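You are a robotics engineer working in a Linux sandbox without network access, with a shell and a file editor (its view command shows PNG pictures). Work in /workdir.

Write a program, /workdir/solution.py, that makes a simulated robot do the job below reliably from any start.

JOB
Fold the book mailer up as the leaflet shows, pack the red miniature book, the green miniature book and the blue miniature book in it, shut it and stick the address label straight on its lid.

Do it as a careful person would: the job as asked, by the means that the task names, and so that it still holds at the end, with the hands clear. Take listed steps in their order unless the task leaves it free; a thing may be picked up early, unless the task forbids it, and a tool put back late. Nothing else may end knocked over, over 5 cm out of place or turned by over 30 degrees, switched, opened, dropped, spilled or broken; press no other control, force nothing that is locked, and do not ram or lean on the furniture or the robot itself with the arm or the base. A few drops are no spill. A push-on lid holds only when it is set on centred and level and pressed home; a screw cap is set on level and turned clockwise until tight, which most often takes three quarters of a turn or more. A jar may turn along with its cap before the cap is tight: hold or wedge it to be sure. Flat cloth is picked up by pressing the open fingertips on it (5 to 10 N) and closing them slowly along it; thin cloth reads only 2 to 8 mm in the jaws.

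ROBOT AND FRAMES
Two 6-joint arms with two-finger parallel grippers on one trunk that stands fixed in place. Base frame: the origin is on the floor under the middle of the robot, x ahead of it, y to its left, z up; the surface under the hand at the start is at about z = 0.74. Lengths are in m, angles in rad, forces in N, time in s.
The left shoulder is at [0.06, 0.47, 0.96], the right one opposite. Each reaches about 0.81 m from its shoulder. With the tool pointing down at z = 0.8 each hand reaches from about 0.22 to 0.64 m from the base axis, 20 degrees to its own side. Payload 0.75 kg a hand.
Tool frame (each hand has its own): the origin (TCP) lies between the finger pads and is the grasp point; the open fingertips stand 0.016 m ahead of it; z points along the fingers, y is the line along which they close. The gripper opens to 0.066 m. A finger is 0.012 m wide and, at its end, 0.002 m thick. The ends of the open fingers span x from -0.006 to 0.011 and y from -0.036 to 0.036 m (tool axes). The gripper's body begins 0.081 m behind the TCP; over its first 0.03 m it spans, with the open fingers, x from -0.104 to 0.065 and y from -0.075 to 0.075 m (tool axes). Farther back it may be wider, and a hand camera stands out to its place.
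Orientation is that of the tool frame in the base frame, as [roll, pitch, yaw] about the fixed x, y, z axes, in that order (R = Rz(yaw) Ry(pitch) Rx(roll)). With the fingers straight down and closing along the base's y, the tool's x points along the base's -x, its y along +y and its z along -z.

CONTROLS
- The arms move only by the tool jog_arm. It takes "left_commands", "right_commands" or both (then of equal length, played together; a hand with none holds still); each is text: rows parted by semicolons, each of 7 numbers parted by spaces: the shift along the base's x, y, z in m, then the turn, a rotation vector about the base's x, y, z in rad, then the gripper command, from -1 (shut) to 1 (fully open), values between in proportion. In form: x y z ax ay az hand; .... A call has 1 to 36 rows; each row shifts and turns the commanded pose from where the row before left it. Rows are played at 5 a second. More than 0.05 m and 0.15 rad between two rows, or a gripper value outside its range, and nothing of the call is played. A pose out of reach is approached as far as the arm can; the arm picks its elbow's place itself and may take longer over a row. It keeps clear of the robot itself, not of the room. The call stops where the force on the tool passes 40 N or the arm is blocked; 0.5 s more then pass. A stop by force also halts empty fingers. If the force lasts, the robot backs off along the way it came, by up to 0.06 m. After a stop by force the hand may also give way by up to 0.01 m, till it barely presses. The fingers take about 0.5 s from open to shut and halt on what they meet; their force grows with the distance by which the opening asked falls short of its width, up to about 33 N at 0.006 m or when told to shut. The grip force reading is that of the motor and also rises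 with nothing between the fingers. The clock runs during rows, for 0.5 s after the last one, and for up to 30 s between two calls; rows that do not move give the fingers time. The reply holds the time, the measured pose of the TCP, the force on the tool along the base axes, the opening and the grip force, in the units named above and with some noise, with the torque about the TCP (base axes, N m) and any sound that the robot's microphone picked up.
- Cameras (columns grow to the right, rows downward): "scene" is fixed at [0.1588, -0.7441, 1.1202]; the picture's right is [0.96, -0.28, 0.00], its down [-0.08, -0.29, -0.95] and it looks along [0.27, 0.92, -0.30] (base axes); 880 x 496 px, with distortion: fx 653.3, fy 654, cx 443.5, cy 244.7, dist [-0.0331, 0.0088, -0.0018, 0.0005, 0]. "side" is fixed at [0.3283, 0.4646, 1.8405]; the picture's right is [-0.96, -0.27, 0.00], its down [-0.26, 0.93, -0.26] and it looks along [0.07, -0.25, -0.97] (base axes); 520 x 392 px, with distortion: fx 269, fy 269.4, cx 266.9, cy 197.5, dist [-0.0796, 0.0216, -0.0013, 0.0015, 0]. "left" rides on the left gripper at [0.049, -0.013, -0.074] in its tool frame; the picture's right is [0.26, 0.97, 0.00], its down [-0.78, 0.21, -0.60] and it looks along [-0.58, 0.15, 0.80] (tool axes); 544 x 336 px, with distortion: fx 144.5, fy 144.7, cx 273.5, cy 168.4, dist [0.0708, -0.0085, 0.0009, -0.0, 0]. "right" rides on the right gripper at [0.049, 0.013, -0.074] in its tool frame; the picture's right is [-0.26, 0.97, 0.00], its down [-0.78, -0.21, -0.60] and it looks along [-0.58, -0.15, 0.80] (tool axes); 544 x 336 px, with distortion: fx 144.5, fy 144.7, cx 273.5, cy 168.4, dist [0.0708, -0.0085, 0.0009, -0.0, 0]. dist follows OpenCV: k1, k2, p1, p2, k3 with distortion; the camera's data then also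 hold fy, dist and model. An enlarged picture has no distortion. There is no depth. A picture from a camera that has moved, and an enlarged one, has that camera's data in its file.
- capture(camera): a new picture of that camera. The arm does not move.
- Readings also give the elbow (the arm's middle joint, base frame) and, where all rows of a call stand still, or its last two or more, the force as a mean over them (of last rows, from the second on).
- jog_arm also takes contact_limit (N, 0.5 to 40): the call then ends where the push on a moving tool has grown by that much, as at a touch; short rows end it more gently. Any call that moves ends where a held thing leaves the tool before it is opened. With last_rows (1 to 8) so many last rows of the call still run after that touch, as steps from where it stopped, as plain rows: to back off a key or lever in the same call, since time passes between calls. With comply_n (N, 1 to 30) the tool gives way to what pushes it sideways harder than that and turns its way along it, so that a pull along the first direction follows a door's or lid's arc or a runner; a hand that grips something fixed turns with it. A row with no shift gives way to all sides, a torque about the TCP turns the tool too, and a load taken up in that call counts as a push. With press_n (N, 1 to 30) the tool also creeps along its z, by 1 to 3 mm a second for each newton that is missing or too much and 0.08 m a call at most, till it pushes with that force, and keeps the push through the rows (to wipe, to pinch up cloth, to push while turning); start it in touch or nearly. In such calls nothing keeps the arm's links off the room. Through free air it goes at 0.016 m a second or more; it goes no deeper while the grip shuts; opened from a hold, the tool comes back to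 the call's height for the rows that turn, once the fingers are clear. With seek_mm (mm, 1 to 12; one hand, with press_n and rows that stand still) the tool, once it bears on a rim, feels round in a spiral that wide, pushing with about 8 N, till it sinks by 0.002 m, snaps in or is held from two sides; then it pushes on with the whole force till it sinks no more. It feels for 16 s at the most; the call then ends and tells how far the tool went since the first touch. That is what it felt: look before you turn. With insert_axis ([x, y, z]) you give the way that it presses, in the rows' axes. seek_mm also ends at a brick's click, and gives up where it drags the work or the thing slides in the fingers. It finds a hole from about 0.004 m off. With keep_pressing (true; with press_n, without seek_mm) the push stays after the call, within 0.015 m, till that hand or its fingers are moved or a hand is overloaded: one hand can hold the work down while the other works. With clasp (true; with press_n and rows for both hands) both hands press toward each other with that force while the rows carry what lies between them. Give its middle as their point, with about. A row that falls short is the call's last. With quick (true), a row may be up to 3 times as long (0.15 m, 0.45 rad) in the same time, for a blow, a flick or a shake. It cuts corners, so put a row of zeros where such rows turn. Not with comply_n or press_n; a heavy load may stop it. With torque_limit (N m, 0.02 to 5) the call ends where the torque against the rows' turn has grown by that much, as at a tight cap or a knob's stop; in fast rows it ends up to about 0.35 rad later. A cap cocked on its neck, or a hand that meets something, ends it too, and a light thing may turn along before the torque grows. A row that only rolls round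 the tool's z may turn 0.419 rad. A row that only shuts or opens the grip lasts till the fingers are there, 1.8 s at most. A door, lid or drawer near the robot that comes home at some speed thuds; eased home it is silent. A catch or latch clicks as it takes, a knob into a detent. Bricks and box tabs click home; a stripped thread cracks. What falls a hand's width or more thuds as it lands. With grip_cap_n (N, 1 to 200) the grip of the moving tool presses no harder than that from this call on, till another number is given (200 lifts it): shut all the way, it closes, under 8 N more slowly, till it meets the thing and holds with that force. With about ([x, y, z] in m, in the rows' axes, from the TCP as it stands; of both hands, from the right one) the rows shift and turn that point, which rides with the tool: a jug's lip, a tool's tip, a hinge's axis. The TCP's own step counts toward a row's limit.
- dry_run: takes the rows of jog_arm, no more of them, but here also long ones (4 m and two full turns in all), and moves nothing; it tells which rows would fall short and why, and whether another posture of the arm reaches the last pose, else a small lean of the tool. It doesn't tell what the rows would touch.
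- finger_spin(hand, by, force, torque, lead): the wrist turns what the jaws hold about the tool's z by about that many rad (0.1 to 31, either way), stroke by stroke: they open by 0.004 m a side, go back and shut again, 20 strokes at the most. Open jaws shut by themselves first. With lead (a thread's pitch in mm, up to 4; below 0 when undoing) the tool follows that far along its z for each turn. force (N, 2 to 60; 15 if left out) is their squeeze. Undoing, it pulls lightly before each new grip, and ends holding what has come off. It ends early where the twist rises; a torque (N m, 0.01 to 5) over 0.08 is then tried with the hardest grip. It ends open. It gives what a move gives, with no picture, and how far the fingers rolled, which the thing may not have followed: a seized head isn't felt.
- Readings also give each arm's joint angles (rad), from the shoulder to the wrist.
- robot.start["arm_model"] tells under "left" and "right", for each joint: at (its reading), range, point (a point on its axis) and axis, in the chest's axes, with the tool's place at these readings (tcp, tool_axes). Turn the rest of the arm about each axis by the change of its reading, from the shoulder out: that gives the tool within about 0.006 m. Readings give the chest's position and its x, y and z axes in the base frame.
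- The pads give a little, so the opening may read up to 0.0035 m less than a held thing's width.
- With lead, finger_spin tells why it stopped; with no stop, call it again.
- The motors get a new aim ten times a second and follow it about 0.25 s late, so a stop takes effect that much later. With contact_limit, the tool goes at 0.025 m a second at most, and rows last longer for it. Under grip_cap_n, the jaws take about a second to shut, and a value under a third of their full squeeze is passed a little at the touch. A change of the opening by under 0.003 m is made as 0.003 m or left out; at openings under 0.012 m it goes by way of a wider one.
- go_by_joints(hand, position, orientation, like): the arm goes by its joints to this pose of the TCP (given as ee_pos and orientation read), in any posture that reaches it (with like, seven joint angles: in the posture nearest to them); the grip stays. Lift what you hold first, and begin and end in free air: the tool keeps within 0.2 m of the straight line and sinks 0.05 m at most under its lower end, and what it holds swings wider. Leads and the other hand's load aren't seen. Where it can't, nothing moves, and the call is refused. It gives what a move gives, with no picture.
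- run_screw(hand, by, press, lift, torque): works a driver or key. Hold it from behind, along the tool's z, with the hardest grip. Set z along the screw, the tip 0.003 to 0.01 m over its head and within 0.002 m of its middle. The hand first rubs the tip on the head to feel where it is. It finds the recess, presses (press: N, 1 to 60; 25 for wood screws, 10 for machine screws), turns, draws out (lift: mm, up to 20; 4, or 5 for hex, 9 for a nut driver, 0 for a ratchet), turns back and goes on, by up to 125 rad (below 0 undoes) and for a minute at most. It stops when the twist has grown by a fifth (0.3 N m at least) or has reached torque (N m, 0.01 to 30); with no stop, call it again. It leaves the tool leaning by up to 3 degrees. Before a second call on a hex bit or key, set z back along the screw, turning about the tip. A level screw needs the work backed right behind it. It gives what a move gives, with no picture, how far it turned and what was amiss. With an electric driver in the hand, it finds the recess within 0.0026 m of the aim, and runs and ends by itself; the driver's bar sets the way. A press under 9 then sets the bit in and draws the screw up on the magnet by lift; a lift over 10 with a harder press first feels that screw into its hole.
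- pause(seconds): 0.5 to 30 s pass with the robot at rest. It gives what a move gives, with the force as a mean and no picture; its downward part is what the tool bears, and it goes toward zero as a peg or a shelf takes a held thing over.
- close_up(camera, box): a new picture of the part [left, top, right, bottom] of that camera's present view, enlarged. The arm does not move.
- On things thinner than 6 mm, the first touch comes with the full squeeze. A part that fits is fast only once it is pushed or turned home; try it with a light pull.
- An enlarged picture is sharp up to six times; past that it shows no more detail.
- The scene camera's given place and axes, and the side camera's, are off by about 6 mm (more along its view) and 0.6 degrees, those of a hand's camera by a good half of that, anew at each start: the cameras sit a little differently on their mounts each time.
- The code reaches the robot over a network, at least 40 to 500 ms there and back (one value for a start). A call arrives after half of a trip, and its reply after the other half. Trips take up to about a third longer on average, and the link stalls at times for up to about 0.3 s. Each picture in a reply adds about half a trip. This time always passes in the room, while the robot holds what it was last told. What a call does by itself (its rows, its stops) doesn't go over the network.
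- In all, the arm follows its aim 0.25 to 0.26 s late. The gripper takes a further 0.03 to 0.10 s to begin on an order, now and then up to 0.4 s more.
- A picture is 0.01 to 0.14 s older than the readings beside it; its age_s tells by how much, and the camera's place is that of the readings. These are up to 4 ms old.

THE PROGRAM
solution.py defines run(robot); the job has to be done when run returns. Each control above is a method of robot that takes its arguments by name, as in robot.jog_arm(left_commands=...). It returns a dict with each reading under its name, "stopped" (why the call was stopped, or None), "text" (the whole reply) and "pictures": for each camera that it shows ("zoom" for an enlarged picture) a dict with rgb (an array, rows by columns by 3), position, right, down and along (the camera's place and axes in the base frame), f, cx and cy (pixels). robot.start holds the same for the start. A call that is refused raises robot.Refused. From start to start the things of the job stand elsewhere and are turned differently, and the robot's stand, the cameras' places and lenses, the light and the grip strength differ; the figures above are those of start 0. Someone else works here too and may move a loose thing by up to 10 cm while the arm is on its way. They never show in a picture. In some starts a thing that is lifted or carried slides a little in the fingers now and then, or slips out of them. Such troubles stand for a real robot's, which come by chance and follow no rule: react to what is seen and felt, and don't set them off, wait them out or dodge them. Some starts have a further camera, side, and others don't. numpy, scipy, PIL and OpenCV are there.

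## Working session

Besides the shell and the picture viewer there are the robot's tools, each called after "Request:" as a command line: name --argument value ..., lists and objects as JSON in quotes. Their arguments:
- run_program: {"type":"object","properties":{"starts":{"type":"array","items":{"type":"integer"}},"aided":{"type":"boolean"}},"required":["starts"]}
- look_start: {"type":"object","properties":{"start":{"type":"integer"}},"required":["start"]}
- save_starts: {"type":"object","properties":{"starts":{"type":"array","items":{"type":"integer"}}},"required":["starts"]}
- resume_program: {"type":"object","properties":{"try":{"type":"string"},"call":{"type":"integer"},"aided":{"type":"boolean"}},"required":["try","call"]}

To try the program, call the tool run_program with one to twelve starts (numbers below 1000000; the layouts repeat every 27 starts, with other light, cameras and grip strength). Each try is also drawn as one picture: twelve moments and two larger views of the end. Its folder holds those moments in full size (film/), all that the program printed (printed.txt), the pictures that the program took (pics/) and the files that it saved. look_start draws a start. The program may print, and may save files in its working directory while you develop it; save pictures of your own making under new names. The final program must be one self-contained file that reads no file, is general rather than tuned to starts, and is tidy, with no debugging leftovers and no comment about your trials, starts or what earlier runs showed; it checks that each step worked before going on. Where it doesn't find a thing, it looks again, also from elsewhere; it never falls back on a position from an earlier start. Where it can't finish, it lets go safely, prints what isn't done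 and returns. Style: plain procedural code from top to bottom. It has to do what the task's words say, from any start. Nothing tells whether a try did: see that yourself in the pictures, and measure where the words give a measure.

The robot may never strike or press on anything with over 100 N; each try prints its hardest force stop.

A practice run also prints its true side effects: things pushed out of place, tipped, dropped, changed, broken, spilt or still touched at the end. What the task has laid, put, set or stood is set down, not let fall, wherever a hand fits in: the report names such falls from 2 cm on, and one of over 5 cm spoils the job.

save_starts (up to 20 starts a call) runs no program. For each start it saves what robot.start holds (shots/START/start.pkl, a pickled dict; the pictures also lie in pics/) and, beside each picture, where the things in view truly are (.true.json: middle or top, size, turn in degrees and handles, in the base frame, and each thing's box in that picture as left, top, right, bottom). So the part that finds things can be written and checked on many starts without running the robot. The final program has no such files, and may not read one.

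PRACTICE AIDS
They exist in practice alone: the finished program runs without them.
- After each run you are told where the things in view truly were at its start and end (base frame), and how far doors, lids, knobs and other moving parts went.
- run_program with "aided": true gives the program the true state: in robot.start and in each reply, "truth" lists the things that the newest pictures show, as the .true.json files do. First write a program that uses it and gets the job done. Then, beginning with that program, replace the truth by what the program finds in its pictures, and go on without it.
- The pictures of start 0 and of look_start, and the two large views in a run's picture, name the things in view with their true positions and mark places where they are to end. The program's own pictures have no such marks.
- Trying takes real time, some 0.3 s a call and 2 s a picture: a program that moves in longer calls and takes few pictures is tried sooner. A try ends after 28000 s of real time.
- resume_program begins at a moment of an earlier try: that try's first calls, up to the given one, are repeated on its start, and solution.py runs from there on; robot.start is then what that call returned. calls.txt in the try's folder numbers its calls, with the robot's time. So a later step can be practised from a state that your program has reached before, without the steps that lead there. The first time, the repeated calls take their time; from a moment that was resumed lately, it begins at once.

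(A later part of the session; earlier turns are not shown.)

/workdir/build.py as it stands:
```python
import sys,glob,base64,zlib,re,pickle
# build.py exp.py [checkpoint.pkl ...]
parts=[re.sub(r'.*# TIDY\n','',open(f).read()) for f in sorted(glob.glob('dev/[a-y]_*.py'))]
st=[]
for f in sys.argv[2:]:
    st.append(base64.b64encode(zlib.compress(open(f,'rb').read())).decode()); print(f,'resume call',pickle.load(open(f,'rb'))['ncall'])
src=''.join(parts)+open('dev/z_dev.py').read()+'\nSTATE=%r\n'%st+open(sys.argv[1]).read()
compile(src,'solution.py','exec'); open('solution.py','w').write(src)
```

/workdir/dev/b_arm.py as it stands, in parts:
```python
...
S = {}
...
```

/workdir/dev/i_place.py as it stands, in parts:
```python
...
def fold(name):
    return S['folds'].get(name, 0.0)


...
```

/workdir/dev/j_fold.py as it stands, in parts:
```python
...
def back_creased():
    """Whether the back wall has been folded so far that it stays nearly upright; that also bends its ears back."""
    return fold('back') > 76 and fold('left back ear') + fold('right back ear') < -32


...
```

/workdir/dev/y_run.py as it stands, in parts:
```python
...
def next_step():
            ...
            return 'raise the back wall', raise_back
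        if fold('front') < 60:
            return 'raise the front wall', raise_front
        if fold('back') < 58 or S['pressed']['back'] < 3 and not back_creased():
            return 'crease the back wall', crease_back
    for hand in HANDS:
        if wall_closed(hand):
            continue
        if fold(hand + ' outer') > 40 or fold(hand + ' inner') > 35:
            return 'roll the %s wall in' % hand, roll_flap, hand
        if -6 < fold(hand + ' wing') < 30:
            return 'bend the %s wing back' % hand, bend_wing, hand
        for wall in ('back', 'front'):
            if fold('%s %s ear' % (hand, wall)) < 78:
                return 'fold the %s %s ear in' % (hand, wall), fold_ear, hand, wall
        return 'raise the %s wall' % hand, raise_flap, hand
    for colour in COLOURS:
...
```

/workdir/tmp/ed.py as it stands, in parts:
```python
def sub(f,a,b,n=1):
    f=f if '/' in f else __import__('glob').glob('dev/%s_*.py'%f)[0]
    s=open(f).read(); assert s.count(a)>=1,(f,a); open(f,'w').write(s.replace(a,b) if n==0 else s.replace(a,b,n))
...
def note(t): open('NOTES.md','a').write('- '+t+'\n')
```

```bash
cd /workdir && cat tmp/ed.py && cat exp/full.py && grep -n "STEP\|==\|stroke\|squeezed\|top pressed\|trying\|giving" runs/116_start136/out.txt | head -80
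```

```text
def sub(f,a,b,n=1):
    f=f if '/' in f else __import__('glob').glob('dev/%s_*.py'%f)[0]
    s=open(f).read(); assert s.count(a)>=1,(f,a); open(f,'w').write(s.replace(a,b) if n==0 else s.replace(a,b,n))
def between(f,a,b,new):
    f=f if '/' in f else __import__('glob').glob('dev/%s_*.py'%f)[0]
    s=open(f).read(); i=s.index(a); j=s.index(b,i) if b else len(s); open(f,'w').write(s[:i]+new+s[j:])
def note(t): open('NOTES.md','a').write('- '+t+'\n')
def run(robot):
    robot = begin(robot)
    try:
        if not STATE:
            start_job(robot)
        work()
        print('DONE', where()); _print('DONE')
    except (Trouble, robot.Refused) as trouble:
        print('not done:', trouble, where()); _print('not done:', trouble)
        stand_back()
    except SystemExit: pass
    print('cpu %.0f' % time.process_time())
42:   squeezed 9.2
43:   stroke 8
44:   stroke 12
45:   stroke 16
46:   stroke 16
47:   top pressed 102.51054511557251 [102.7 -23.5  65.4]
55:   squeezed 9.2
56:   stroke 8
57:   stroke 12
58:   stroke 16
59:   stroke 16
61:   top pressed 102.96691216214619 [102.8 -22.6  65.6]
67:   squeezed 9.2
68:   stroke 8
69:   stroke 12
70:   stroke 16
71:   stroke 16
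72:   top pressed 103.1490544070138 [103.6 -22.7  64.9]
78:   squeezed 49.7
79:   squeezed 49.5
80:   squeezed 49.7
81:   squeezed 49.5
82:   stroke 8
83:   stroke 12
84:   stroke 16
86:   stroke 16
87:   top pressed 99.12549703349909 [107.2 -26.4  49.8]
94:trying to raise the left wall: stopped in row 8 (left hand): the force on the tool passed its limit at 45 N (the readings are from after the stop); the commanded pose is now the measured one
101:trying to raise the left wall: stopped in row 8 (left hand): the force on the tool passed its limit at 64 N (the readings are from after the stop); the commanded pose is now the measured one
108:trying to raise the left wall: stopped in row 8 (left hand): the force on the tool passed its limit at 50 N (the readings are from after the stop); the commanded pose is now the measured one
115:trying to raise the left wall: stopped in row 8 (left hand): the force on the tool passed its limit at 44 N (the readings are from after the stop); the commanded pose is now the measured one
122:trying to roll the left wall in: stopped in row 16 (left hand): the force on the tool passed its limit at 40 N (the readings are from after the stop); the commanded pose is now the measured one
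```

```bash
cd /workdir && ls old | tail -20
```

```text
base0.py
dev109
dev114
dev_076
dev_077
mock_old.py
model.py
solution_run110.py
solution_run114.py
```

```bash
cd /workdir && python3 - <<'E'
exec(open('tmp/ed.py').read())
sub('j',"fold('right back ear') < -32","fold('right back ear') < -43")
sub('y',"if fold(hand + ' outer') > 40 or fold(hand + ' inner') > 35:","if S['pressed'][hand] or fold(hand + ' outer') > 40 or fold(hand + ' inner') > 35:")
note("10:10 back_creased ear sum -32 -> -43; never back to raise_flap once rolled")
E
python3 build.py exp/full.py && time python3 mock.py 3 | tail -15
```

```text
   tuck turned 4.0
   corner [ 0. -0. -0.] [ 0. -0.  0.]
   led in [-0. -0. -0.] [-0. -0. -0.]
   lid pressed [ 20.  -20.2  66.6]
>> stick the label on [309, 734s] 420,70,-90 B90 F88 LW90 L90 RW90 T90
   plan label_stances right 34 None
   label grip 176 -0.21
   label seen [ 8. -0.  0.]
   label held (np.float64(177.5), array([ 18. , -34.5]))
   label seen [ 8. -0.  0.]
   label seen [ 8. -0.  0.]
DONE 420,70,-90 B90 F88 LW90 L90 RW90 T90
DONE
cpu 39
time 833.7999999999993
real	0m39.502s
user	0m37.285s
sys	0m1.988s
```

```bash
cd /workdir && sed -n 1,60p runs/116_start136/out.txt | cut -c1-220
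```

```text
[291, 223, 243, 274, 210, 236, 166, 181, 192, 193, 152, 181, 200, 237] [0.1 1.5 0.7 0.3 1.1 1.5 1.  1.1 0.9 1.5 0.5 1.3 0.6 0.9]
>> raise the back wall [32, 44s] 300,62,-113 
   plan back_stances left 22 [330.  50. -90.]
    ~ 39 raise_back/bring/slide/c m[0,0,0] n77 s0.79 
    ~ 45 raise_back/bring m[-7,-5,-3] n152 s0.97 tilt0
   plan back_stances left 19 None
    ~ 52 raise_back/lift_wing/c m[1,1,0] n94 s0.96 
    ~ 57 raise_back/lift_wing m[0,0,0] n88 s0.97 
    ~ 63 raise_back/lift_wing m[0,0,0] n77 s0.93 LW9
    ~ 73 raise_back/c m[0,-1,0] n193 s0.95 
    ~ 82 raise_back m[-1,-1,0] n484 s0.93 B34 tilt0
>> raise the front wall [82, 118s] 325,57,-94 B34 LW10
   plan front_stances right 19 [420.  60. -90.]
    ~ 89 aise_front/bring/slide/c m[0,0,0] n150 s0.91 
    ~ 95 raise_front/bring m[0,-11,-2] n161 s0.91 tilt0
   plan front_stances right 14 None
    ~ 101 raise_front/c m[-1,0,0] n190 s0.71 tilt0
    ~ 109 raise_front m[1,6,2] n132 s0.61 
    ~ 130 raise_front m[3,4,1] n176 s0.77 F89 LFE-40 RFE-40
    ~ 141 aise_front/crease_back/c m[1,0,0] n152 s0.76 B31
    ~ 158 raise_front/crease_back m[-2,-18,5] n429 s0.68 B76 F90 LW-14 LBE-19 RBE-16
>> fold the left back ear in [158, 239s] 400,58,-84 B76 F90 LBE-19 LFE-38 LW-14 RBE-16 RFE-38
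   plan ear_stances left 19 [390.  50. -90.]
    ~ 164 ing/carry/steady_front/c m[1,-1,0] n253 s0.74 
    ~ 170 fold_ear/bring m[-1,-2,1] n200 s0.68 tilt1
   plan ear_stances left 17 None
    ~ 176 fold_ear/pinch_flap/c m[-2,0,0] n62 s0.83 
    ~ 182 fold_ear m[1,1,0] n165 s0.57 LBE95 B90
>> fold the left front ear in [182, 284s] 389,53,-89 B90 F89 LBE95 LFE-35 LW-13 RBE-16 RFE-37
   plan ear_stances left 16 None
    ~ 187 fold_ear/pinch_flap/c m[0,0,0] n70 s0.82 
    ~ 193 fold_ear m[2,4,-2] n151 s0.58 LFE101 B89
>> raise the left wall [193, 307s] 392,50,-91 B89 F87 LBE95 LFE101 LW-13 RBE-17 RFE-37
   plan raise_stances left 12 None
    ~ 196 raise_flap/c m[0,0,0] n137 s0.76 
    ~ 204 raise_flap m[0,1,0] n136 s0.64 LO47 LT27 LI0 LW-24
>> roll the left wall in [204, 328s] 393,50,-91 B86 F87 LBE96 LFE101 LO47 LT27 LW-24 RBE-16 RFE-37
   plan roll_stances left 19 [390.  50. -85.]
    ~ 209 roll_flap/bring m[-5,0,0] n148 s0.65 tilt0
   plan roll_stances left 18 None
    ~ 212 roll_flap/c m[0,1,0] n98 s0.70 
   squeezed 9.2
   stroke 8
   stroke 12
   stroke 16
   stroke 16
   top pressed 102.51054511557251 [102.7 -23.5  65.4]
    ~ 250 roll_flap m[-1,-4,1] n346 s0.58 B84 LO68 LT90 LI90
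>> roll the left wall in #2 [250, 402s] 386,56,-84 B84 F89 LBE90 LFE90 LI90 LO68 LT90 LW-25 RBE-15 RFE-35 RW-5
   plan roll_stances left 19 [390.  40. -80.]
    ~ 256 ing/carry/steady_front/c m[0,-1,0] n184 s0.50 
    ~ 262 roll_flap/bring m[3,2,1] n168 s0.61 tilt1
   plan roll_stances left 17 None
    ~ 265 roll_flap/c m[-3,0,0] n123 s0.71 
   squeezed 9.2
   stroke 8
   stroke 12
   stroke 16
   stroke 16
   STOP 289 roll_flap:1787 stopped in row 1 (left hand): th {'left': 1} ('l', [103, -27, 2], [-2.6, 0.7, 2.2], [49, 36, 98, 1, 47, -121])
```

Request:
run_program --starts '[136,63,152,153,154,155,156,157,158,159,160,161]' --aided false

```text
start 136: the program ran to its end; ended at 1103 s after 684 calls; force stops 1, the hardest at 40 N; side effects: none; picture: runs/118_start136/film.png
truly, at the start (base frame, m): book mailer middle [0.299, 0.062, 0.741], turned -113.0 degrees; miniature book middle [0.384, 0.587, 0.76], turned -166.0 degrees; book mailer inside top [0.302, 0.06, 0.743], turned -113.0 degrees; miniature book middle [0.415, 0.484, 0.76], turned -163.0 degrees; miniature book middle [0.446, 0.38, 0.76], turned -160.0 degrees; address label middle [0.335, -0.321, 0.815], turned -54.0 degrees; book mailer back wall middle [0.375, 0.03, 0.741], turned to -0.0 degrees (shut 90.0, open 0.0); book mailer right outer wall middle [0.246, -0.063, 0.741], turned to -0.0 degrees (shut 90.0, open 0.0); book mailer front wall middle [0.222, 0.094, 0.741], turned to 0.0 degrees (shut 90.0, open 0.0); book mailer right back ear middle [0.326, -0.083, 0.741], turned to 0.0 degrees (shut 90.0, open 0.0); book mailer right front ear middle [0.176, -0.019, 0.741], turned to -0.0 degrees (shut 90.0, open 0.0); book mailer right wall top middle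 [0.233, -0.095, 0.741], turned to -0.0 degrees (shut 90.0, open 0.0); book mailer right inner wall middle [0.219, -0.126, 0.741], turned to -0.0 degrees (shut 90.0, open 0.0); book mailer lid middle [0.45, -0.002, 0.741], turned to -0.0 degrees (shut 90.0, open 0.0); book mailer left outer wall middle [0.351, 0.186, 0.741], turned to -0.0 degrees (shut 90.0, open 0.0); book mailer right lid wing middle [0.405, -0.108, 0.741], turned to 0.0 degrees (shut 90.0, open 0.0)
truly, at the end (base frame, m): book mailer middle [0.364, 0.1, 0.741], turned -92.0 degrees; miniature book middle [0.364, 0.043, 0.751], turned 88.0 degrees; book mailer inside top [0.368, 0.1, 0.743], turned -92.0 degrees; address label middle [0.36, 0.093, 0.804], turned -94.0 degrees; book mailer right wall top middle [0.36, 0.0, 0.805], turned to 89.5 degrees (shut 90.0, open 0.0); book mailer left wall top middle [0.368, 0.2, 0.805], turned to 87.4 degrees (shut 90.0, open 0.0); book mailer right outer wall middle [0.36, -0.003, 0.773], turned to 89.6 degrees (shut 90.0, open 0.0); book mailer right lid wing middle [0.362, 0.008, 0.779], turned to 89.7 degrees (shut 90.0, open 0.0); book mailer right front ear middle [0.331, 0.001, 0.772], turned to 89.4 degrees (shut 90.0, open 0.0); book mailer right inner wall middle [0.361, 0.004, 0.774], turned to 89.9 degrees (shut 90.0, open 0.0); book mailer left outer wall middle [0.368, 0.204, 0.773], turned to 89.6 degrees (shut 90.0, open 0.0); book mailer left lid wing middle [0.369, 0.193, 0.779], turned to 89.1 degrees (shut 90.0, open 0.0); book mailer left front ear middle [0.339, 0.202, 0.772], turned to 89.4 degrees (shut 90.0, open 0.0); book mailer left inner wall middle [0.368, 0.197, 0.774], turned to 92.0 degrees (shut 90.0, open 0.0); book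 mailer right back ear middle [0.389, -0.001, 0.771], turned to 89.6 degrees (shut 90.0, open 0.0); book mailer left back ear middle [0.396, 0.199, 0.771], turned to 89.5 degrees (shut 90.0, open 0.0)
truly, parts that move: book mailer back wall turns from 90 (shut) to 0 (open) degrees: -0 at the start, -0 to 116.8 on the way, 91.2 at the end; book mailer right outer wall turns from 90 (shut) to 0 (open) degrees: -0 at the start, -0.1 to 90.5 on the way, 89.6 at the end; book mailer front wall turns from 90 (shut) to 0 (open) degrees: 0 at the start, 0 to 160.6 on the way, 89.2 at the end; book mailer right back ear turns from 90 (shut) to 0 (open) degrees: 0 at the start, -46.8 to 172 on the way, 89.6 at the end; book mailer right front ear turns from 90 (shut) to 0 (open) degrees: -0 at the start, -76.1 to 172 on the way, 89.4 at the end; book mailer right wall top turns from 90 (shut) to 0 (open) degrees: -0 at the start, -0.3 to 98.9 on the way, 89.5 at the end; book mailer right inner wall turns from 90 (shut) to 0 (open) degrees: -0 at the start, -0 to 111 on the way, 89.9 at the end; book mailer lid turns from 90 (shut) to 0 (open) degrees: -0 at the start, -26.1 to 91.5 on the way, 91.5 at the end
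DONE

start 63: the program ran to its end; ended at 1075 s after 652 calls; force stops 0; side effects: none; picture: runs/118_start63/film.png
truly, at the start (base frame, m): book mailer middle [0.35, 0.075, 0.741], turned -123.0 degrees; miniature book middle [0.506, 0.328, 0.76], turned -40.0 degrees; book mailer inside top [0.353, 0.073, 0.743], turned -123.0 degrees; miniature book middle [0.571, 0.415, 0.76], turned -37.0 degrees; miniature book middle [0.636, 0.501, 0.76], turned -34.0 degrees; address label middle [0.396, -0.253, 0.815], turned -104.0 degrees; book mailer left inner wall middle [0.46, 0.247, 0.741], turned to -0.0 degrees (shut 90.0, open 0.0); book mailer left front ear middle [0.347, 0.222, 0.741], turned to -0.0 degrees (shut 90.0, open 0.0); book mailer right outer wall middle [0.278, -0.039, 0.741], turned to -0.0 degrees (shut 90.0, open 0.0); book mailer left wall top middle [0.441, 0.219, 0.741], turned to -0.0 degrees (shut 90.0, open 0.0); book mailer right wall top middle [0.259, -0.068, 0.741], turned to -0.0 degrees (shut 90.0, open 0.0); book mailer right back ear middle [0.353, -0.072, 0.741], turned to 0.0 degrees (shut 90.0, open 0.0); book mailer right front ear middle [0.215, 0.016, 0.741], turned to -0.0 degrees (shut 90.0, open 0.0); book mailer right inner wall middle [0.241, -0.097, 0.741], turned to -0.0 degrees (shut 90.0, open 0.0); book mailer left outer wall middle [0.423, 0.189, 0.741], turned to -0.0 degrees (shut 90.0, open 0.0); book board middle [0.571, 0.415, 0.746], turned -37.0 degrees
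truly, at the end (base frame, m): book mailer middle [0.375, 0.084, 0.741], turned -91.0 degrees; miniature book middle [0.379, 0.028, 0.751], turned 90.0 degrees; book mailer inside top [0.379, 0.084, 0.743], turned -91.0 degrees; miniature book middle [0.38, 0.138, 0.751], turned 87.0 degrees; miniature book middle [0.376, 0.083, 0.751], turned -91.0 degrees; address label middle [0.37, 0.077, 0.804], turned -91.0 degrees; book mailer right wall top middle [0.374, -0.017, 0.804], turned to 94.7 degrees (shut 90.0, open 0.0); book mailer left wall top middle [0.376, 0.184, 0.805], turned to 84.1 degrees (shut 90.0, open 0.0); book mailer right outer wall middle [0.374, -0.02, 0.773], turned to 89.6 degrees (shut 90.0, open 0.0); book mailer right front ear middle [0.344, -0.016, 0.772], turned to 89.5 degrees (shut 90.0, open 0.0); book mailer right lid wing middle [0.375, -0.008, 0.779], turned to 90.4 degrees (shut 90.0, open 0.0); book mailer right inner wall middle [0.374, -0.013, 0.773], turned to 84.6 degrees (shut 90.0, open 0.0); book mailer left outer wall middle [0.377, 0.187, 0.773], turned to 89.6 degrees (shut 90.0, open 0.0); book mailer left lid wing middle [0.378, 0.176, 0.779], turned to 89.2 degrees (shut 90.0, open 0.0); book mailer left front ear middle [0.347, 0.184, 0.772], turned to 89.5 degrees (shut 90.0, open 0.0); book mailer left inner wall middle [0.376, 0.18, 0.775], turned to 95.2 degrees (shut 90.0, open 0.0)
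truly, parts that move: book mailer left inner wall turns from 90 (shut) to 0 (open) degrees: -0 at the start, -0 to 112 on the way, 95.2 at the end; book mailer left front ear turns from 90 (shut) to 0 (open) degrees: -0 at the start, -74.5 to 172 on the way, 89.5 at the end; book mailer right outer wall turns from 90 (shut) to 0 (open) degrees: -0 at the start, -0 to 90.5 on the way, 89.6 at the end; book mailer left wall top turns from 90 (shut) to 0 (open) degrees: -0 at the start, -0 to 97.6 on the way, 84.1 at the end; book mailer right wall top turns from 90 (shut) to 0 (open) degrees: -0 at the start, -0.5 to 98.6 on the way, 94.7 at the end; book mailer right back ear turns from 90 (shut) to 0 (open) degrees: 0 at the start, -48.9 to 172 on the way, 89.5 at the end; book mailer right front ear turns from 90 (shut) to 0 (open) degrees: -0 at the start, -74.5 to 172 on the way, 89.5 at the end; book mailer right inner wall turns from 90 (shut) to 0 (open) degrees: -0 at the start, -0 to 113.8 on the way, 84.6 at the end
DONE

start 152: the program ran to its end; ended at 847 s after 513 calls; force stops 3, the hardest at 42 N; side effects: none; picture: runs/118_start152/film.png
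truly, at the start (base frame, m): book mailer middle [0.374, 0.081, 0.741], turned -115.0 degrees; miniature book middle [0.492, 0.41, 0.76], turned -76.0 degrees; book mailer inside top [0.378, 0.079, 0.743], turned -115.0 degrees; miniature book middle [0.595, 0.441, 0.76], turned -73.0 degrees; miniature book middle [0.698, 0.473, 0.76], turned -70.0 degrees; address label middle [0.364, -0.325, 0.815], turned -111.0 degrees; book mailer right outer wall middle [0.318, -0.042, 0.741], turned to -0.0 degrees (shut 90.0, open 0.0); book mailer right back ear middle [0.397, -0.065, 0.741], turned to 0.0 degrees (shut 90.0, open 0.0); book mailer right wall top middle [0.303, -0.073, 0.741], turned to -0.0 degrees (shut 90.0, open 0.0); book mailer right inner wall middle [0.289, -0.104, 0.741], turned to -0.0 degrees (shut 90.0, open 0.0); book mailer right front ear middle [0.249, 0.004, 0.741], turned to -0.0 degrees (shut 90.0, open 0.0); book mailer back wall middle [0.45, 0.046, 0.741], turned to -0.0 degrees (shut 90.0, open 0.0); book mailer right lid wing middle [0.475, -0.092, 0.741], turned to 0.0 degrees (shut 90.0, open 0.0); book mailer front wall middle [0.299, 0.115, 0.741], turned to 0.0 degrees (shut 90.0, open 0.0); book mailer lid middle [0.523, 0.012, 0.741], turned to -0.0 degrees (shut 90.0, open 0.0); book mailer left front ear middle [0.351, 0.226, 0.741], turned to -0.0 degrees (shut 90.0, open 0.0)
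truly, at the end (base frame, m): book mailer middle [0.435, 0.013, 0.741], turned -82.0 degrees; miniature book middle [0.492, 0.41, 0.76], turned -76.0 degrees; book mailer inside top [0.439, 0.013, 0.743], turned -82.0 degrees; miniature book middle [0.595, 0.441, 0.76], turned -73.0 degrees; miniature book middle [0.698, 0.473, 0.76], turned -70.0 degrees; address label middle [0.364, -0.325, 0.815], turned -111.0 degrees; book mailer left inner wall middle [0.414, 0.161, 0.818], turned to 59.1 degrees (shut 90.0, open 0.0); book mailer right lid wing middle [0.511, -0.092, 0.854], turned to 11.0 degrees (shut 90.0, open 0.0); book mailer left lid wing middle [0.488, 0.136, 0.853], turned to -12.5 degrees (shut 90.0, open 0.0); book mailer left wall top middle [0.414, 0.165, 0.785], turned to 1.2 degrees (shut 90.0, open 0.0); book mailer left outer wall middle [0.417, 0.139, 0.762], turned to 41.2 degrees (shut 90.0, open 0.0); book mailer left front ear middle [0.391, 0.109, 0.773], turned to 86.4 degrees (shut 90.0, open 0.0); book mailer right front ear middle [0.386, -0.113, 0.771], turned to -38.4 degrees (shut 90.0, open 0.0); book mailer right inner wall middle [0.464, -0.189, 0.744], turned to 1.2 degrees (shut 90.0, open 0.0); book mailer right wall top middle [0.459, -0.155, 0.742], turned to 1.1 degrees (shut 90.0, open 0.0); book mailer left back ear middle [0.453, 0.112, 0.773], turned to 100.8 degrees (shut 90.0, open 0.0)
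truly, parts that move: book mailer right outer wall turns from 90 (shut) to 0 (open) degrees: -0 at the start, -0.6 to 12.9 on the way, 0.6 at the end; book mailer right back ear turns from 90 (shut) to 0 (open) degrees: 0 at the start, -28.3 to 0.1 on the way, -11.2 at the end; book mailer right wall top turns from 90 (shut) to 0 (open) degrees: -0 at the start, -0.4 to 1.2 on the way, 1.1 at the end; book mailer right inner wall turns from 90 (shut) to 0 (open) degrees: -0 at the start, -0 to 1.2 on the way, 1.2 at the end; book mailer right front ear turns from 90 (shut) to 0 (open) degrees: -0 at the start, -74 to -0 on the way, -38.4 at the end; book mailer back wall turns from 90 (shut) to 0 (open) degrees: -0 at the start, -0 to 118.5 on the way, 85.2 at the end; book mailer right lid wing turns from 90 (shut) to 0 (open) degrees: 0 at the start, 0 to 11.1 on the way, 11 at the end; book mailer front wall turns from 90 (shut) to 0 (open) degrees: 0 at the start, 0 to 159.9 on the way, 87.2 at the end
not done: could not roll the left wall in

start 153: the program ran to its end; ended at 1042 s after 638 calls; force stops 0; side effects: none; picture: runs/118_start153/film.png
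truly, at the start (base frame, m): book mailer middle [0.32, 0.06, 0.741], turned -105.0 degrees; miniature book middle [0.51, 0.371, 0.76], turned 23.0 degrees; book mailer inside top [0.323, 0.059, 0.743], turned -105.0 degrees; miniature book middle [0.464, 0.469, 0.76], turned 26.0 degrees; miniature book middle [0.417, 0.566, 0.76], turned 29.0 degrees; address label middle [0.4, -0.301, 0.815], turned -83.0 degrees; book mailer front wall middle [0.24, 0.082, 0.741], turned to 0.0 degrees (shut 90.0, open 0.0); book mailer right front ear middle [0.209, -0.037, 0.741], turned to -0.0 degrees (shut 90.0, open 0.0); book mailer right outer wall middle [0.284, -0.07, 0.741], turned to -0.0 degrees (shut 90.0, open 0.0); book mailer back wall middle [0.4, 0.038, 0.741], turned to -0.0 degrees (shut 90.0, open 0.0); book mailer right wall top middle [0.275, -0.104, 0.741], turned to -0.0 degrees (shut 90.0, open 0.0); book mailer right back ear middle [0.366, -0.08, 0.741], turned to 0.0 degrees (shut 90.0, open 0.0); book mailer right inner wall middle [0.266, -0.137, 0.741], turned to -0.0 degrees (shut 90.0, open 0.0); book mailer left front ear middle [0.273, 0.2, 0.741], turned to -0.0 degrees (shut 90.0, open 0.0); book mailer left inner wall middle [0.373, 0.257, 0.741], turned to -0.0 degrees (shut 90.0, open 0.0); book mailer left outer wall middle [0.355, 0.19, 0.741], turned to -0.0 degrees (shut 90.0, open 0.0)
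truly, at the end (base frame, m): book mailer middle [0.364, 0.097, 0.741], turned -89.0 degrees; miniature book middle [0.368, 0.042, 0.751], turned -87.0 degrees; book mailer inside top [0.368, 0.097, 0.743], turned -89.0 degrees; miniature book middle [0.366, 0.151, 0.751], turned -87.0 degrees; miniature book middle [0.365, 0.096, 0.751], turned -87.0 degrees; address label middle [0.362, 0.091, 0.804], turned -88.0 degrees; book mailer right wall top middle [0.367, -0.003, 0.804], turned to 94.4 degrees (shut 90.0, open 0.0); book mailer left wall top middle [0.362, 0.197, 0.805], turned to 82.5 degrees (shut 90.0, open 0.0); book mailer right outer wall middle [0.367, -0.006, 0.773], turned to 89.6 degrees (shut 90.0, open 0.0); book mailer right lid wing middle [0.368, 0.005, 0.779], turned to 89.0 degrees (shut 90.0, open 0.0); book mailer right front ear middle [0.338, -0.004, 0.772], turned to 89.5 degrees (shut 90.0, open 0.0); book mailer left outer wall middle [0.362, 0.201, 0.773], turned to 89.6 degrees (shut 90.0, open 0.0); book mailer right inner wall middle [0.367, 0.001, 0.773], turned to 84.9 degrees (shut 90.0, open 0.0); book mailer left lid wing middle [0.363, 0.19, 0.779], turned to 89.1 degrees (shut 90.0, open 0.0); book mailer left front ear middle [0.332, 0.197, 0.772], turned to 89.5 degrees (shut 90.0, open 0.0); book mailer left inner wall middle [0.362, 0.194, 0.775], turned to 96.8 degrees (shut 90.0, open 0.0)
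truly, parts that move: book mailer front wall turns from 90 (shut) to 0 (open) degrees: 0 at the start, 0 to 160.6 on the way, 89.2 at the end; book mailer right front ear turns from 90 (shut) to 0 (open) degrees: -0 at the start, -76.2 to 172 on the way, 89.5 at the end; book mailer right outer wall turns from 90 (shut) to 0 (open) degrees: -0 at the start, -0 to 90.5 on the way, 89.6 at the end; book mailer back wall turns from 90 (shut) to 0 (open) degrees: -0 at the start, -0 to 91.2 on the way, 91.2 at the end; book mailer right wall top turns from 90 (shut) to 0 (open) degrees: -0 at the start, -0.4 to 99 on the way, 94.4 at the end; book mailer right back ear turns from 90 (shut) to 0 (open) degrees: 0 at the start, -52.5 to 172 on the way, 89.5 at the end; book mailer right inner wall turns from 90 (shut) to 0 (open) degrees: -0 at the start, -0 to 112.8 on the way, 84.9 at the end; book mailer left front ear turns from 90 (shut) to 0 (open) degrees: -0 at the start, -76.2 to 172 on the way, 89.5 at the end
DONE

start 154: the program ran to its end; ended at 1346 s after 692 calls; force stops 0; side effects: none; picture: runs/118_start154/film.png
truly, at the start (base frame, m): book mailer middle [0.349, 0.08, 0.741], turned -112.0 degrees; miniature book middle [0.409, 0.383, 0.76], turned -82.0 degrees; book mailer inside top [0.353, 0.078, 0.743], turned -112.0 degrees; miniature book middle [0.515, 0.405, 0.76], turned -79.0 degrees; miniature book middle [0.62, 0.426, 0.76], turned -76.0 degrees; address label middle [0.338, -0.321, 0.815], turned -102.0 degrees; book mailer right outer wall middle [0.298, -0.045, 0.741], turned to -0.0 degrees (shut 90.0, open 0.0); book mailer right front ear middle [0.227, -0.002, 0.741], turned to -0.0 degrees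 (shut 90.0, open 0.0); book mailer right wall top middle [0.284, -0.077, 0.741], turned to -0.0 degrees (shut 90.0, open 0.0); book mailer right inner wall middle [0.272, -0.109, 0.741], turned to -0.0 degrees (shut 90.0, open 0.0); book mailer left inner wall middle [0.426, 0.269, 0.741], turned to -0.0 degrees (shut 90.0, open 0.0); book board middle [0.515, 0.405, 0.746], turned -79.0 degrees; book mailer right back ear middle [0.378, -0.064, 0.741], turned to 0.0 degrees (shut 90.0, open 0.0); book mailer front wall middle [0.272, 0.111, 0.741], turned to 0.0 degrees (shut 90.0, open 0.0); book mailer left wall top middle [0.413, 0.237, 0.741], turned to -0.0 degrees (shut 90.0, open 0.0); book mailer left front ear middle [0.32, 0.224, 0.741], turned to -0.0 degrees (shut 90.0, open 0.0)
truly, at the end (base frame, m): book mailer middle [0.419, 0.062, 0.741], turned -87.0 degrees; miniature book middle [0.424, 0.006, 0.751], turned 94.0 degrees; book mailer inside top [0.423, 0.063, 0.743], turned -87.0 degrees; miniature book middle [0.421, 0.12, 0.751], turned 92.0 degrees; miniature book middle [0.419, 0.064, 0.751], turned -87.0 degrees; address label middle [0.415, 0.054, 0.804], turned -86.0 degrees; book mailer left wall top middle [0.413, 0.163, 0.805], turned to 89.2 degrees (shut 90.0, open 0.0); book mailer right wall top middle [0.424, -0.038, 0.804], turned to 91.7 degrees (shut 90.0, open 0.0); book mailer left outer wall middle [0.413, 0.166, 0.773], turned to 89.6 degrees (shut 90.0, open 0.0); book mailer left lid wing middle [0.415, 0.155, 0.779], turned to 89.1 degrees (shut 90.0, open 0.0); book mailer left front ear middle [0.384, 0.161, 0.772], turned to 89.4 degrees (shut 90.0, open 0.0); book mailer left inner wall middle [0.414, 0.159,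 0.774], turned to 90.2 degrees (shut 90.0, open 0.0); book mailer right outer wall middle [0.425, -0.041, 0.773], turned to 89.6 degrees (shut 90.0, open 0.0); book mailer right front ear middle [0.395, -0.039, 0.772], turned to 89.6 degrees (shut 90.0, open 0.0); book mailer right lid wing middle [0.425, -0.03, 0.779], turned to 89.1 degrees (shut 90.0, open 0.0); book mailer right inner wall middle [0.424, -0.034, 0.774], turned to 87.7 degrees (shut 90.0, open 0.0)
truly, parts that move: book mailer right outer wall turns from 90 (shut) to 0 (open) degrees: -0 at the start, -0.5 to 90.4 on the way, 89.6 at the end; book mailer right front ear turns from 90 (shut) to 0 (open) degrees: -0 at the start, -75.9 to 172 on the way, 89.6 at the end; book mailer right wall top turns from 90 (shut) to 0 (open) degrees: -0 at the start, -0.4 to 99 on the way, 91.7 at the end; book mailer right inner wall turns from 90 (shut) to 0 (open) degrees: -0 at the start, -0 to 110.8 on the way, 87.7 at the end; book mailer left inner wall turns from 90 (shut) to 0 (open) degrees: -0 at the start, -0.2 to 110.1 on the way, 90.2 at the end; book mailer right back ear turns from 90 (shut) to 0 (open) degrees: 0 at the start, -46.8 to 172 on the way, 89.9 at the end; book mailer front wall turns from 90 (shut) to 0 (open) degrees: 0 at the start, 0 to 160.5 on the way, 89.2 at the end; book mailer left wall top turns from 90 (shut) to 0 (open) degrees: -0 at the start, -0 to 97.7 on the way, 89.2 at the end
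DONE

start 155: the program ran to its end; ended at 1107 s after 659 calls; force stops 0; side effects: none; picture: runs/118_start155/film.png
truly, at the start (base frame, m): book mailer middle [0.332, 0.13, 0.741], turned -74.0 degrees; miniature book middle [0.571, 0.553, 0.76], turned 176.0 degrees; book mailer inside top [0.336, 0.131, 0.743], turned -74.0 degrees; miniature book middle [0.569, 0.445, 0.76], turned 179.0 degrees; miniature book middle [0.567, 0.337, 0.76], turned -178.0 degrees; address label middle [0.344, -0.285, 0.815], turned -122.0 degrees; book mailer right front ear middle [0.288, -0.011, 0.741], turned to -0.0 degrees (shut 90.0, open 0.0); book mailer right outer wall middle [0.369, 0.0, 0.741], turned to -0.0 degrees (shut 90.0, open 0.0); book mailer front wall middle [0.253, 0.107, 0.741], turned to 0.0 degrees (shut 90.0, open 0.0); book mailer right wall top middle [0.379, -0.034, 0.741], turned to -0.0 degrees (shut 90.0, open 0.0); book mailer right inner wall middle [0.388, -0.066, 0.741], turned to -0.0 degrees (shut 90.0, open 0.0); book mailer right back ear middle [0.444, 0.034, 0.741], turned to 0.0 degrees (shut 90.0, open 0.0); book mailer back wall middle [0.412, 0.153, 0.741], turned to -0.0 degrees (shut 90.0, open 0.0); book mailer left front ear middle [0.22, 0.225, 0.741], turned to -0.0 degrees (shut 90.0, open 0.0); book mailer left outer wall middle [0.295, 0.259, 0.741], turned to -0.0 degrees (shut 90.0, open 0.0); book mailer right lid wing middle [0.522, 0.065, 0.741], turned to 0.0 degrees (shut 90.0, open 0.0)
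truly, at the end (base frame, m): book mailer middle [0.38, 0.089, 0.741], turned -89.0 degrees; miniature book middle [0.385, 0.031, 0.751], turned 90.0 degrees; book mailer inside top [0.384, 0.089, 0.743], turned -89.0 degrees; miniature book middle [0.387, 0.14, 0.751], turned 88.0 degrees; miniature book middle [0.383, 0.086, 0.751], turned 88.0 degrees; address label middle [0.375, 0.079, 0.804], turned -88.0 degrees; book mailer right wall top middle [0.381, -0.012, 0.804], turned to 94.2 degrees (shut 90.0, open 0.0); book mailer left wall top middle [0.379, 0.189, 0.804], turned to 92.8 degrees (shut 90.0, open 0.0); book mailer right outer wall middle [0.381, -0.015, 0.773], turned to 89.6 degrees (shut 90.0, open 0.0); book mailer right lid wing middle [0.383, -0.004, 0.779], turned to 89.1 degrees (shut 90.0, open 0.0); book mailer right front ear middle [0.352, -0.012, 0.772], turned to 89.8 degrees (shut 90.0, open 0.0); book mailer left outer wall middle [0.379, 0.192, 0.773], turned to 89.6 degrees (shut 90.0, open 0.0); book mailer left lid wing middle [0.381, 0.18, 0.779], turned to 90.4 degrees (shut 90.0, open 0.0); book mailer right inner wall middle [0.381, -0.008, 0.773], turned to 85.2 degrees (shut 90.0, open 0.0); book mailer left front ear middle [0.35, 0.188, 0.772], turned to 89.4 degrees (shut 90.0, open 0.0); book mailer left inner wall middle [0.379, 0.185, 0.774], turned to 86.5 degrees (shut 90.0, open 0.0)
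truly, parts that move: book mailer right front ear turns from 90 (shut) to 0 (open) degrees: -0 at the start, -75.4 to 172 on the way, 89.8 at the end; book mailer right outer wall turns from 90 (shut) to 0 (open) degrees: -0 at the start, -0.1 to 90.5 on the way, 89.6 at the end; book mailer front wall turns from 90 (shut) to 0 (open) degrees: 0 at the start, 0 to 160.4 on the way, 89.2 at the end; book mailer right wall top turns from 90 (shut) to 0 (open) degrees: -0 at the start, -0 to 98.9 on the way, 94.2 at the end; book mailer right inner wall turns from 90 (shut) to 0 (open) degrees: -0 at the start, -0.1 to 111.2 on the way, 85.2 at the end; book mailer right back ear turns from 90 (shut) to 0 (open) degrees: 0 at the start, -50.9 to 172 on the way, 90 at the end; book mailer back wall turns from 90 (shut) to 0 (open) degrees: -0 at the start, -0 to 91.2 on the way, 91.2 at the end; book mailer left front ear turns from 90 (shut) to 0 (open) degrees: -0 at the start, -75.4 to 172 on the way, 89.4 at the end
DONE

start 156: the program ran to its end; ended at 1087 s after 667 calls; force stops 1, the hardest at 40 N; side effects: none; picture: runs/118_start156/film.png
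truly, at the start (base frame, m): book mailer middle [0.383, 0.097, 0.741], turned -60.0 degrees; miniature book middle [0.587, 0.496, 0.76], turned 125.0 degrees; book mailer inside top [0.386, 0.099, 0.743], turned -60.0 degrees; miniature book middle [0.501, 0.431, 0.76], turned 128.0 degrees; miniature book middle [0.416, 0.365, 0.76], turned 131.0 degrees; address label middle [0.379, -0.344, 0.815], turned -55.0 degrees; book board middle [0.501, 0.431, 0.746], turned 128.0 degrees; book mailer left lid wing middle [0.467, 0.279, 0.741], turned to 0.0 degrees (shut 90.0, open 0.0); book mailer left back ear middle [0.392, 0.244, 0.741], turned to 0.0 degrees (shut 90.0, open 0.0); book mailer front wall middle [0.311, 0.056, 0.741], turned to 0.0 degrees (shut 90.0, open 0.0); book mailer right front ear middle [0.374, -0.05, 0.741], turned to -0.0 degrees (shut 90.0, open 0.0); book mailer left inner wall middle [0.281, 0.273, 0.741], turned to -0.0 degrees (shut 90.0, open 0.0); book mailer left wall top middle [0.298, 0.244, 0.741], turned to -0.0 degrees (shut 90.0, open 0.0); book mailer tuck flap middle [0.592, 0.218, 0.741], turned to -0.0 degrees (shut 90.0, open 0.0); book mailer lid middle [0.525, 0.179, 0.741], turned to -0.0 degrees (shut 90.0, open 0.0); book mailer left outer wall middle [0.315, 0.214, 0.741], turned to -0.0 degrees (shut 90.0, open 0.0)
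truly, at the end (base frame, m): book mailer middle [0.368, 0.101, 0.741], turned -91.0 degrees; miniature book middle [0.369, 0.043, 0.751], turned 89.0 degrees; book mailer inside top [0.372, 0.101, 0.743], turned -91.0 degrees; miniature book middle [0.371, 0.157, 0.751], turned -91.0 degrees; miniature book middle [0.372, 0.1, 0.751], turned -89.0 degrees; address label middle [0.367, 0.094, 0.804], turned -90.0 degrees; book mailer right wall top middle [0.367, 0.001, 0.805], turned to 90.4 degrees (shut 90.0, open 0.0); book mailer left wall top middle [0.37, 0.201, 0.804], turned to 94.5 degrees (shut 90.0, open 0.0); book mailer right outer wall middle [0.367, -0.003, 0.773], turned to 89.6 degrees (shut 90.0, open 0.0); book mailer right front ear middle [0.338, 0.001, 0.772], turned to 89.4 degrees (shut 90.0, open 0.0); book mailer right lid wing middle [0.369, 0.009, 0.779], turned to 90.6 degrees (shut 90.0, open 0.0); book mailer right inner wall middle [0.367, 0.005, 0.774], turned to 89.0 degrees (shut 90.0, open 0.0); book mailer left outer wall middle [0.37, 0.204, 0.773], turned to 89.6 degrees (shut 90.0, open 0.0); book mailer left lid wing middle [0.371, 0.193, 0.779], turned to 89.0 degrees (shut 90.0, open 0.0); book mailer left front ear middle [0.34, 0.201, 0.772], turned to 89.5 degrees (shut 90.0, open 0.0); book mailer right back ear middle [0.395, 0.001, 0.771], turned to 89.5 degrees (shut 90.0, open 0.0)
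truly, parts that move: book mailer left lid wing turns from 90 (shut) to 0 (open) degrees: 0 at the start, -49 to 172 on the way, 89 at the end; book mailer left back ear turns from 90 (shut) to 0 (open) degrees: 0 at the start, -70.1 to 172 on the way, 89.5 at the end; book mailer front wall turns from 90 (shut) to 0 (open) degrees: 0 at the start, 0 to 159.5 on the way, 89.2 at the end; book mailer right front ear turns from 90 (shut) to 0 (open) degrees: -0 at the start, -72.5 to 172 on the way, 89.4 at the end; book mailer left inner wall turns from 90 (shut) to 0 (open) degrees: -0 at the start, -0 to 115.2 on the way, 84.8 at the end; book mailer left wall top turns from 90 (shut) to 0 (open) degrees: -0 at the start, -0.3 to 98.7 on the way, 94.5 at the end; book mailer tuck flap turns from 90 (shut) to 0 (open) degrees: -0 at the start, -1.1 to 128 on the way, 88.1 at the end; book mailer lid turns from 90 (shut) to 0 (open) degrees: -0 at the start, -23.1 to 91.5 on the way, 91.5 at the end
DONE

start 157: the program ran to its end; ended at 1109 s after 650 calls; force stops 0; side effects: none; picture: runs/118_start157/film.png
truly, at the start (base frame, m): book mailer middle [0.347, 0.042, 0.741], turned -73.0 degrees; miniature book middle [0.594, 0.43, 0.76], turned 71.0 degrees; book mailer inside top [0.351, 0.044, 0.743], turned -73.0 degrees; miniature book middle [0.49, 0.46, 0.76], turned 74.0 degrees; miniature book middle [0.386, 0.489, 0.76], turned 77.0 degrees; address label middle [0.317, -0.316, 0.815], turned -66.0 degrees; book mailer front wall middle [0.268, 0.019, 0.741], turned to 0.0 degrees (shut 90.0, open 0.0); book mailer right front ear middle [0.304, -0.098, 0.741], turned to -0.0 degrees (shut 90.0, open 0.0); book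 mailer left front ear middle [0.234, 0.137, 0.741], turned to -0.0 degrees (shut 90.0, open 0.0); book mailer right outer wall middle [0.386, -0.087, 0.741], turned to -0.0 degrees (shut 90.0, open 0.0); book mailer left inner wall middle [0.289, 0.238, 0.741], turned to -0.0 degrees (shut 90.0, open 0.0); book mailer back wall middle [0.427, 0.066, 0.741], turned to -0.0 degrees (shut 90.0, open 0.0); book mailer left wall top middle [0.299, 0.205, 0.741], turned to -0.0 degrees (shut 90.0, open 0.0); book mailer left outer wall middle [0.309, 0.172, 0.741], turned to -0.0 degrees (shut 90.0, open 0.0); book mailer right wall top middle [0.396, -0.12, 0.741], turned to -0.0 degrees (shut 90.0, open 0.0); book mailer left back ear middle [0.39, 0.183, 0.741], turned to 0.0 degrees (shut 90.0, open 0.0)
truly, at the end (base frame, m): book mailer middle [0.366, 0.098, 0.741], turned -90.0 degrees; miniature book middle [0.37, 0.044, 0.751], turned 92.0 degrees; book mailer inside top [0.37, 0.098, 0.743], turned -90.0 degrees; miniature book middle [0.376, 0.154, 0.751], turned -90.0 degrees; miniature book middle [0.367, 0.1, 0.751], turned -90.0 degrees; address label middle [0.365, 0.089, 0.804], turned -89.0 degrees; book mailer right wall top middle [0.366, -0.002, 0.805], turned to 82.5 degrees (shut 90.0, open 0.0); book mailer left wall top middle [0.366, 0.199, 0.804], turned to 93.9 degrees (shut 90.0, open 0.0); book mailer right outer wall middle [0.366, -0.005, 0.773], turned to 89.6 degrees (shut 90.0, open 0.0); book mailer right lid wing middle [0.367, 0.006, 0.779], turned to 89.2 degrees (shut 90.0, open 0.0); book mailer right front ear middle [0.336, -0.002, 0.772], turned to 89.5 degrees (shut 90.0, open 0.0); book mailer right inner wall middle [0.366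, 0.002, 0.775], turned to 96.8 degrees (shut 90.0, open 0.0); book mailer left outer wall middle [0.366, 0.202, 0.773], turned to 89.6 degrees (shut 90.0, open 0.0); book mailer left lid wing middle [0.368, 0.191, 0.779], turned to 89.0 degrees (shut 90.0, open 0.0); book mailer left front ear middle [0.337, 0.199, 0.772], turned to 89.6 degrees (shut 90.0, open 0.0); book mailer left inner wall middle [0.366, 0.195, 0.773], turned to 85.5 degrees (shut 90.0, open 0.0)
truly, parts that move: book mailer front wall turns from 90 (shut) to 0 (open) degrees: 0 at the start, 0 to 160.1 on the way, 89.2 at the end; book mailer right front ear turns from 90 (shut) to 0 (open) degrees: -0 at the start, -74.6 to 172 on the way, 89.5 at the end; book mailer left front ear turns from 90 (shut) to 0 (open) degrees: -0 at the start, -74.6 to 172 on the way, 89.6 at the end; book mailer right outer wall turns from 90 (shut) to 0 (open) degrees: -0 at the start, -0 to 90.5 on the way, 89.6 at the end; book mailer left inner wall turns from 90 (shut) to 0 (open) degrees: -0 at the start, -0 to 113.1 on the way, 85.5 at the end; book mailer back wall turns from 90 (shut) to 0 (open) degrees: -0 at the start, -0 to 91.2 on the way, 91.2 at the end; book mailer left wall top turns from 90 (shut) to 0 (open) degrees: -0 at the start, -0.4 to 97.3 on the way, 93.9 at the end; book mailer left outer wall turns from 90 (shut) to 0 (open) degrees: -0 at the start, -0 to 90.7 on the way, 89.6 at the end
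DONE

start 158: the program ran to its end; ended at 1372 s after 692 calls; force stops 0; side effects: none; picture: runs/118_start158/film.png
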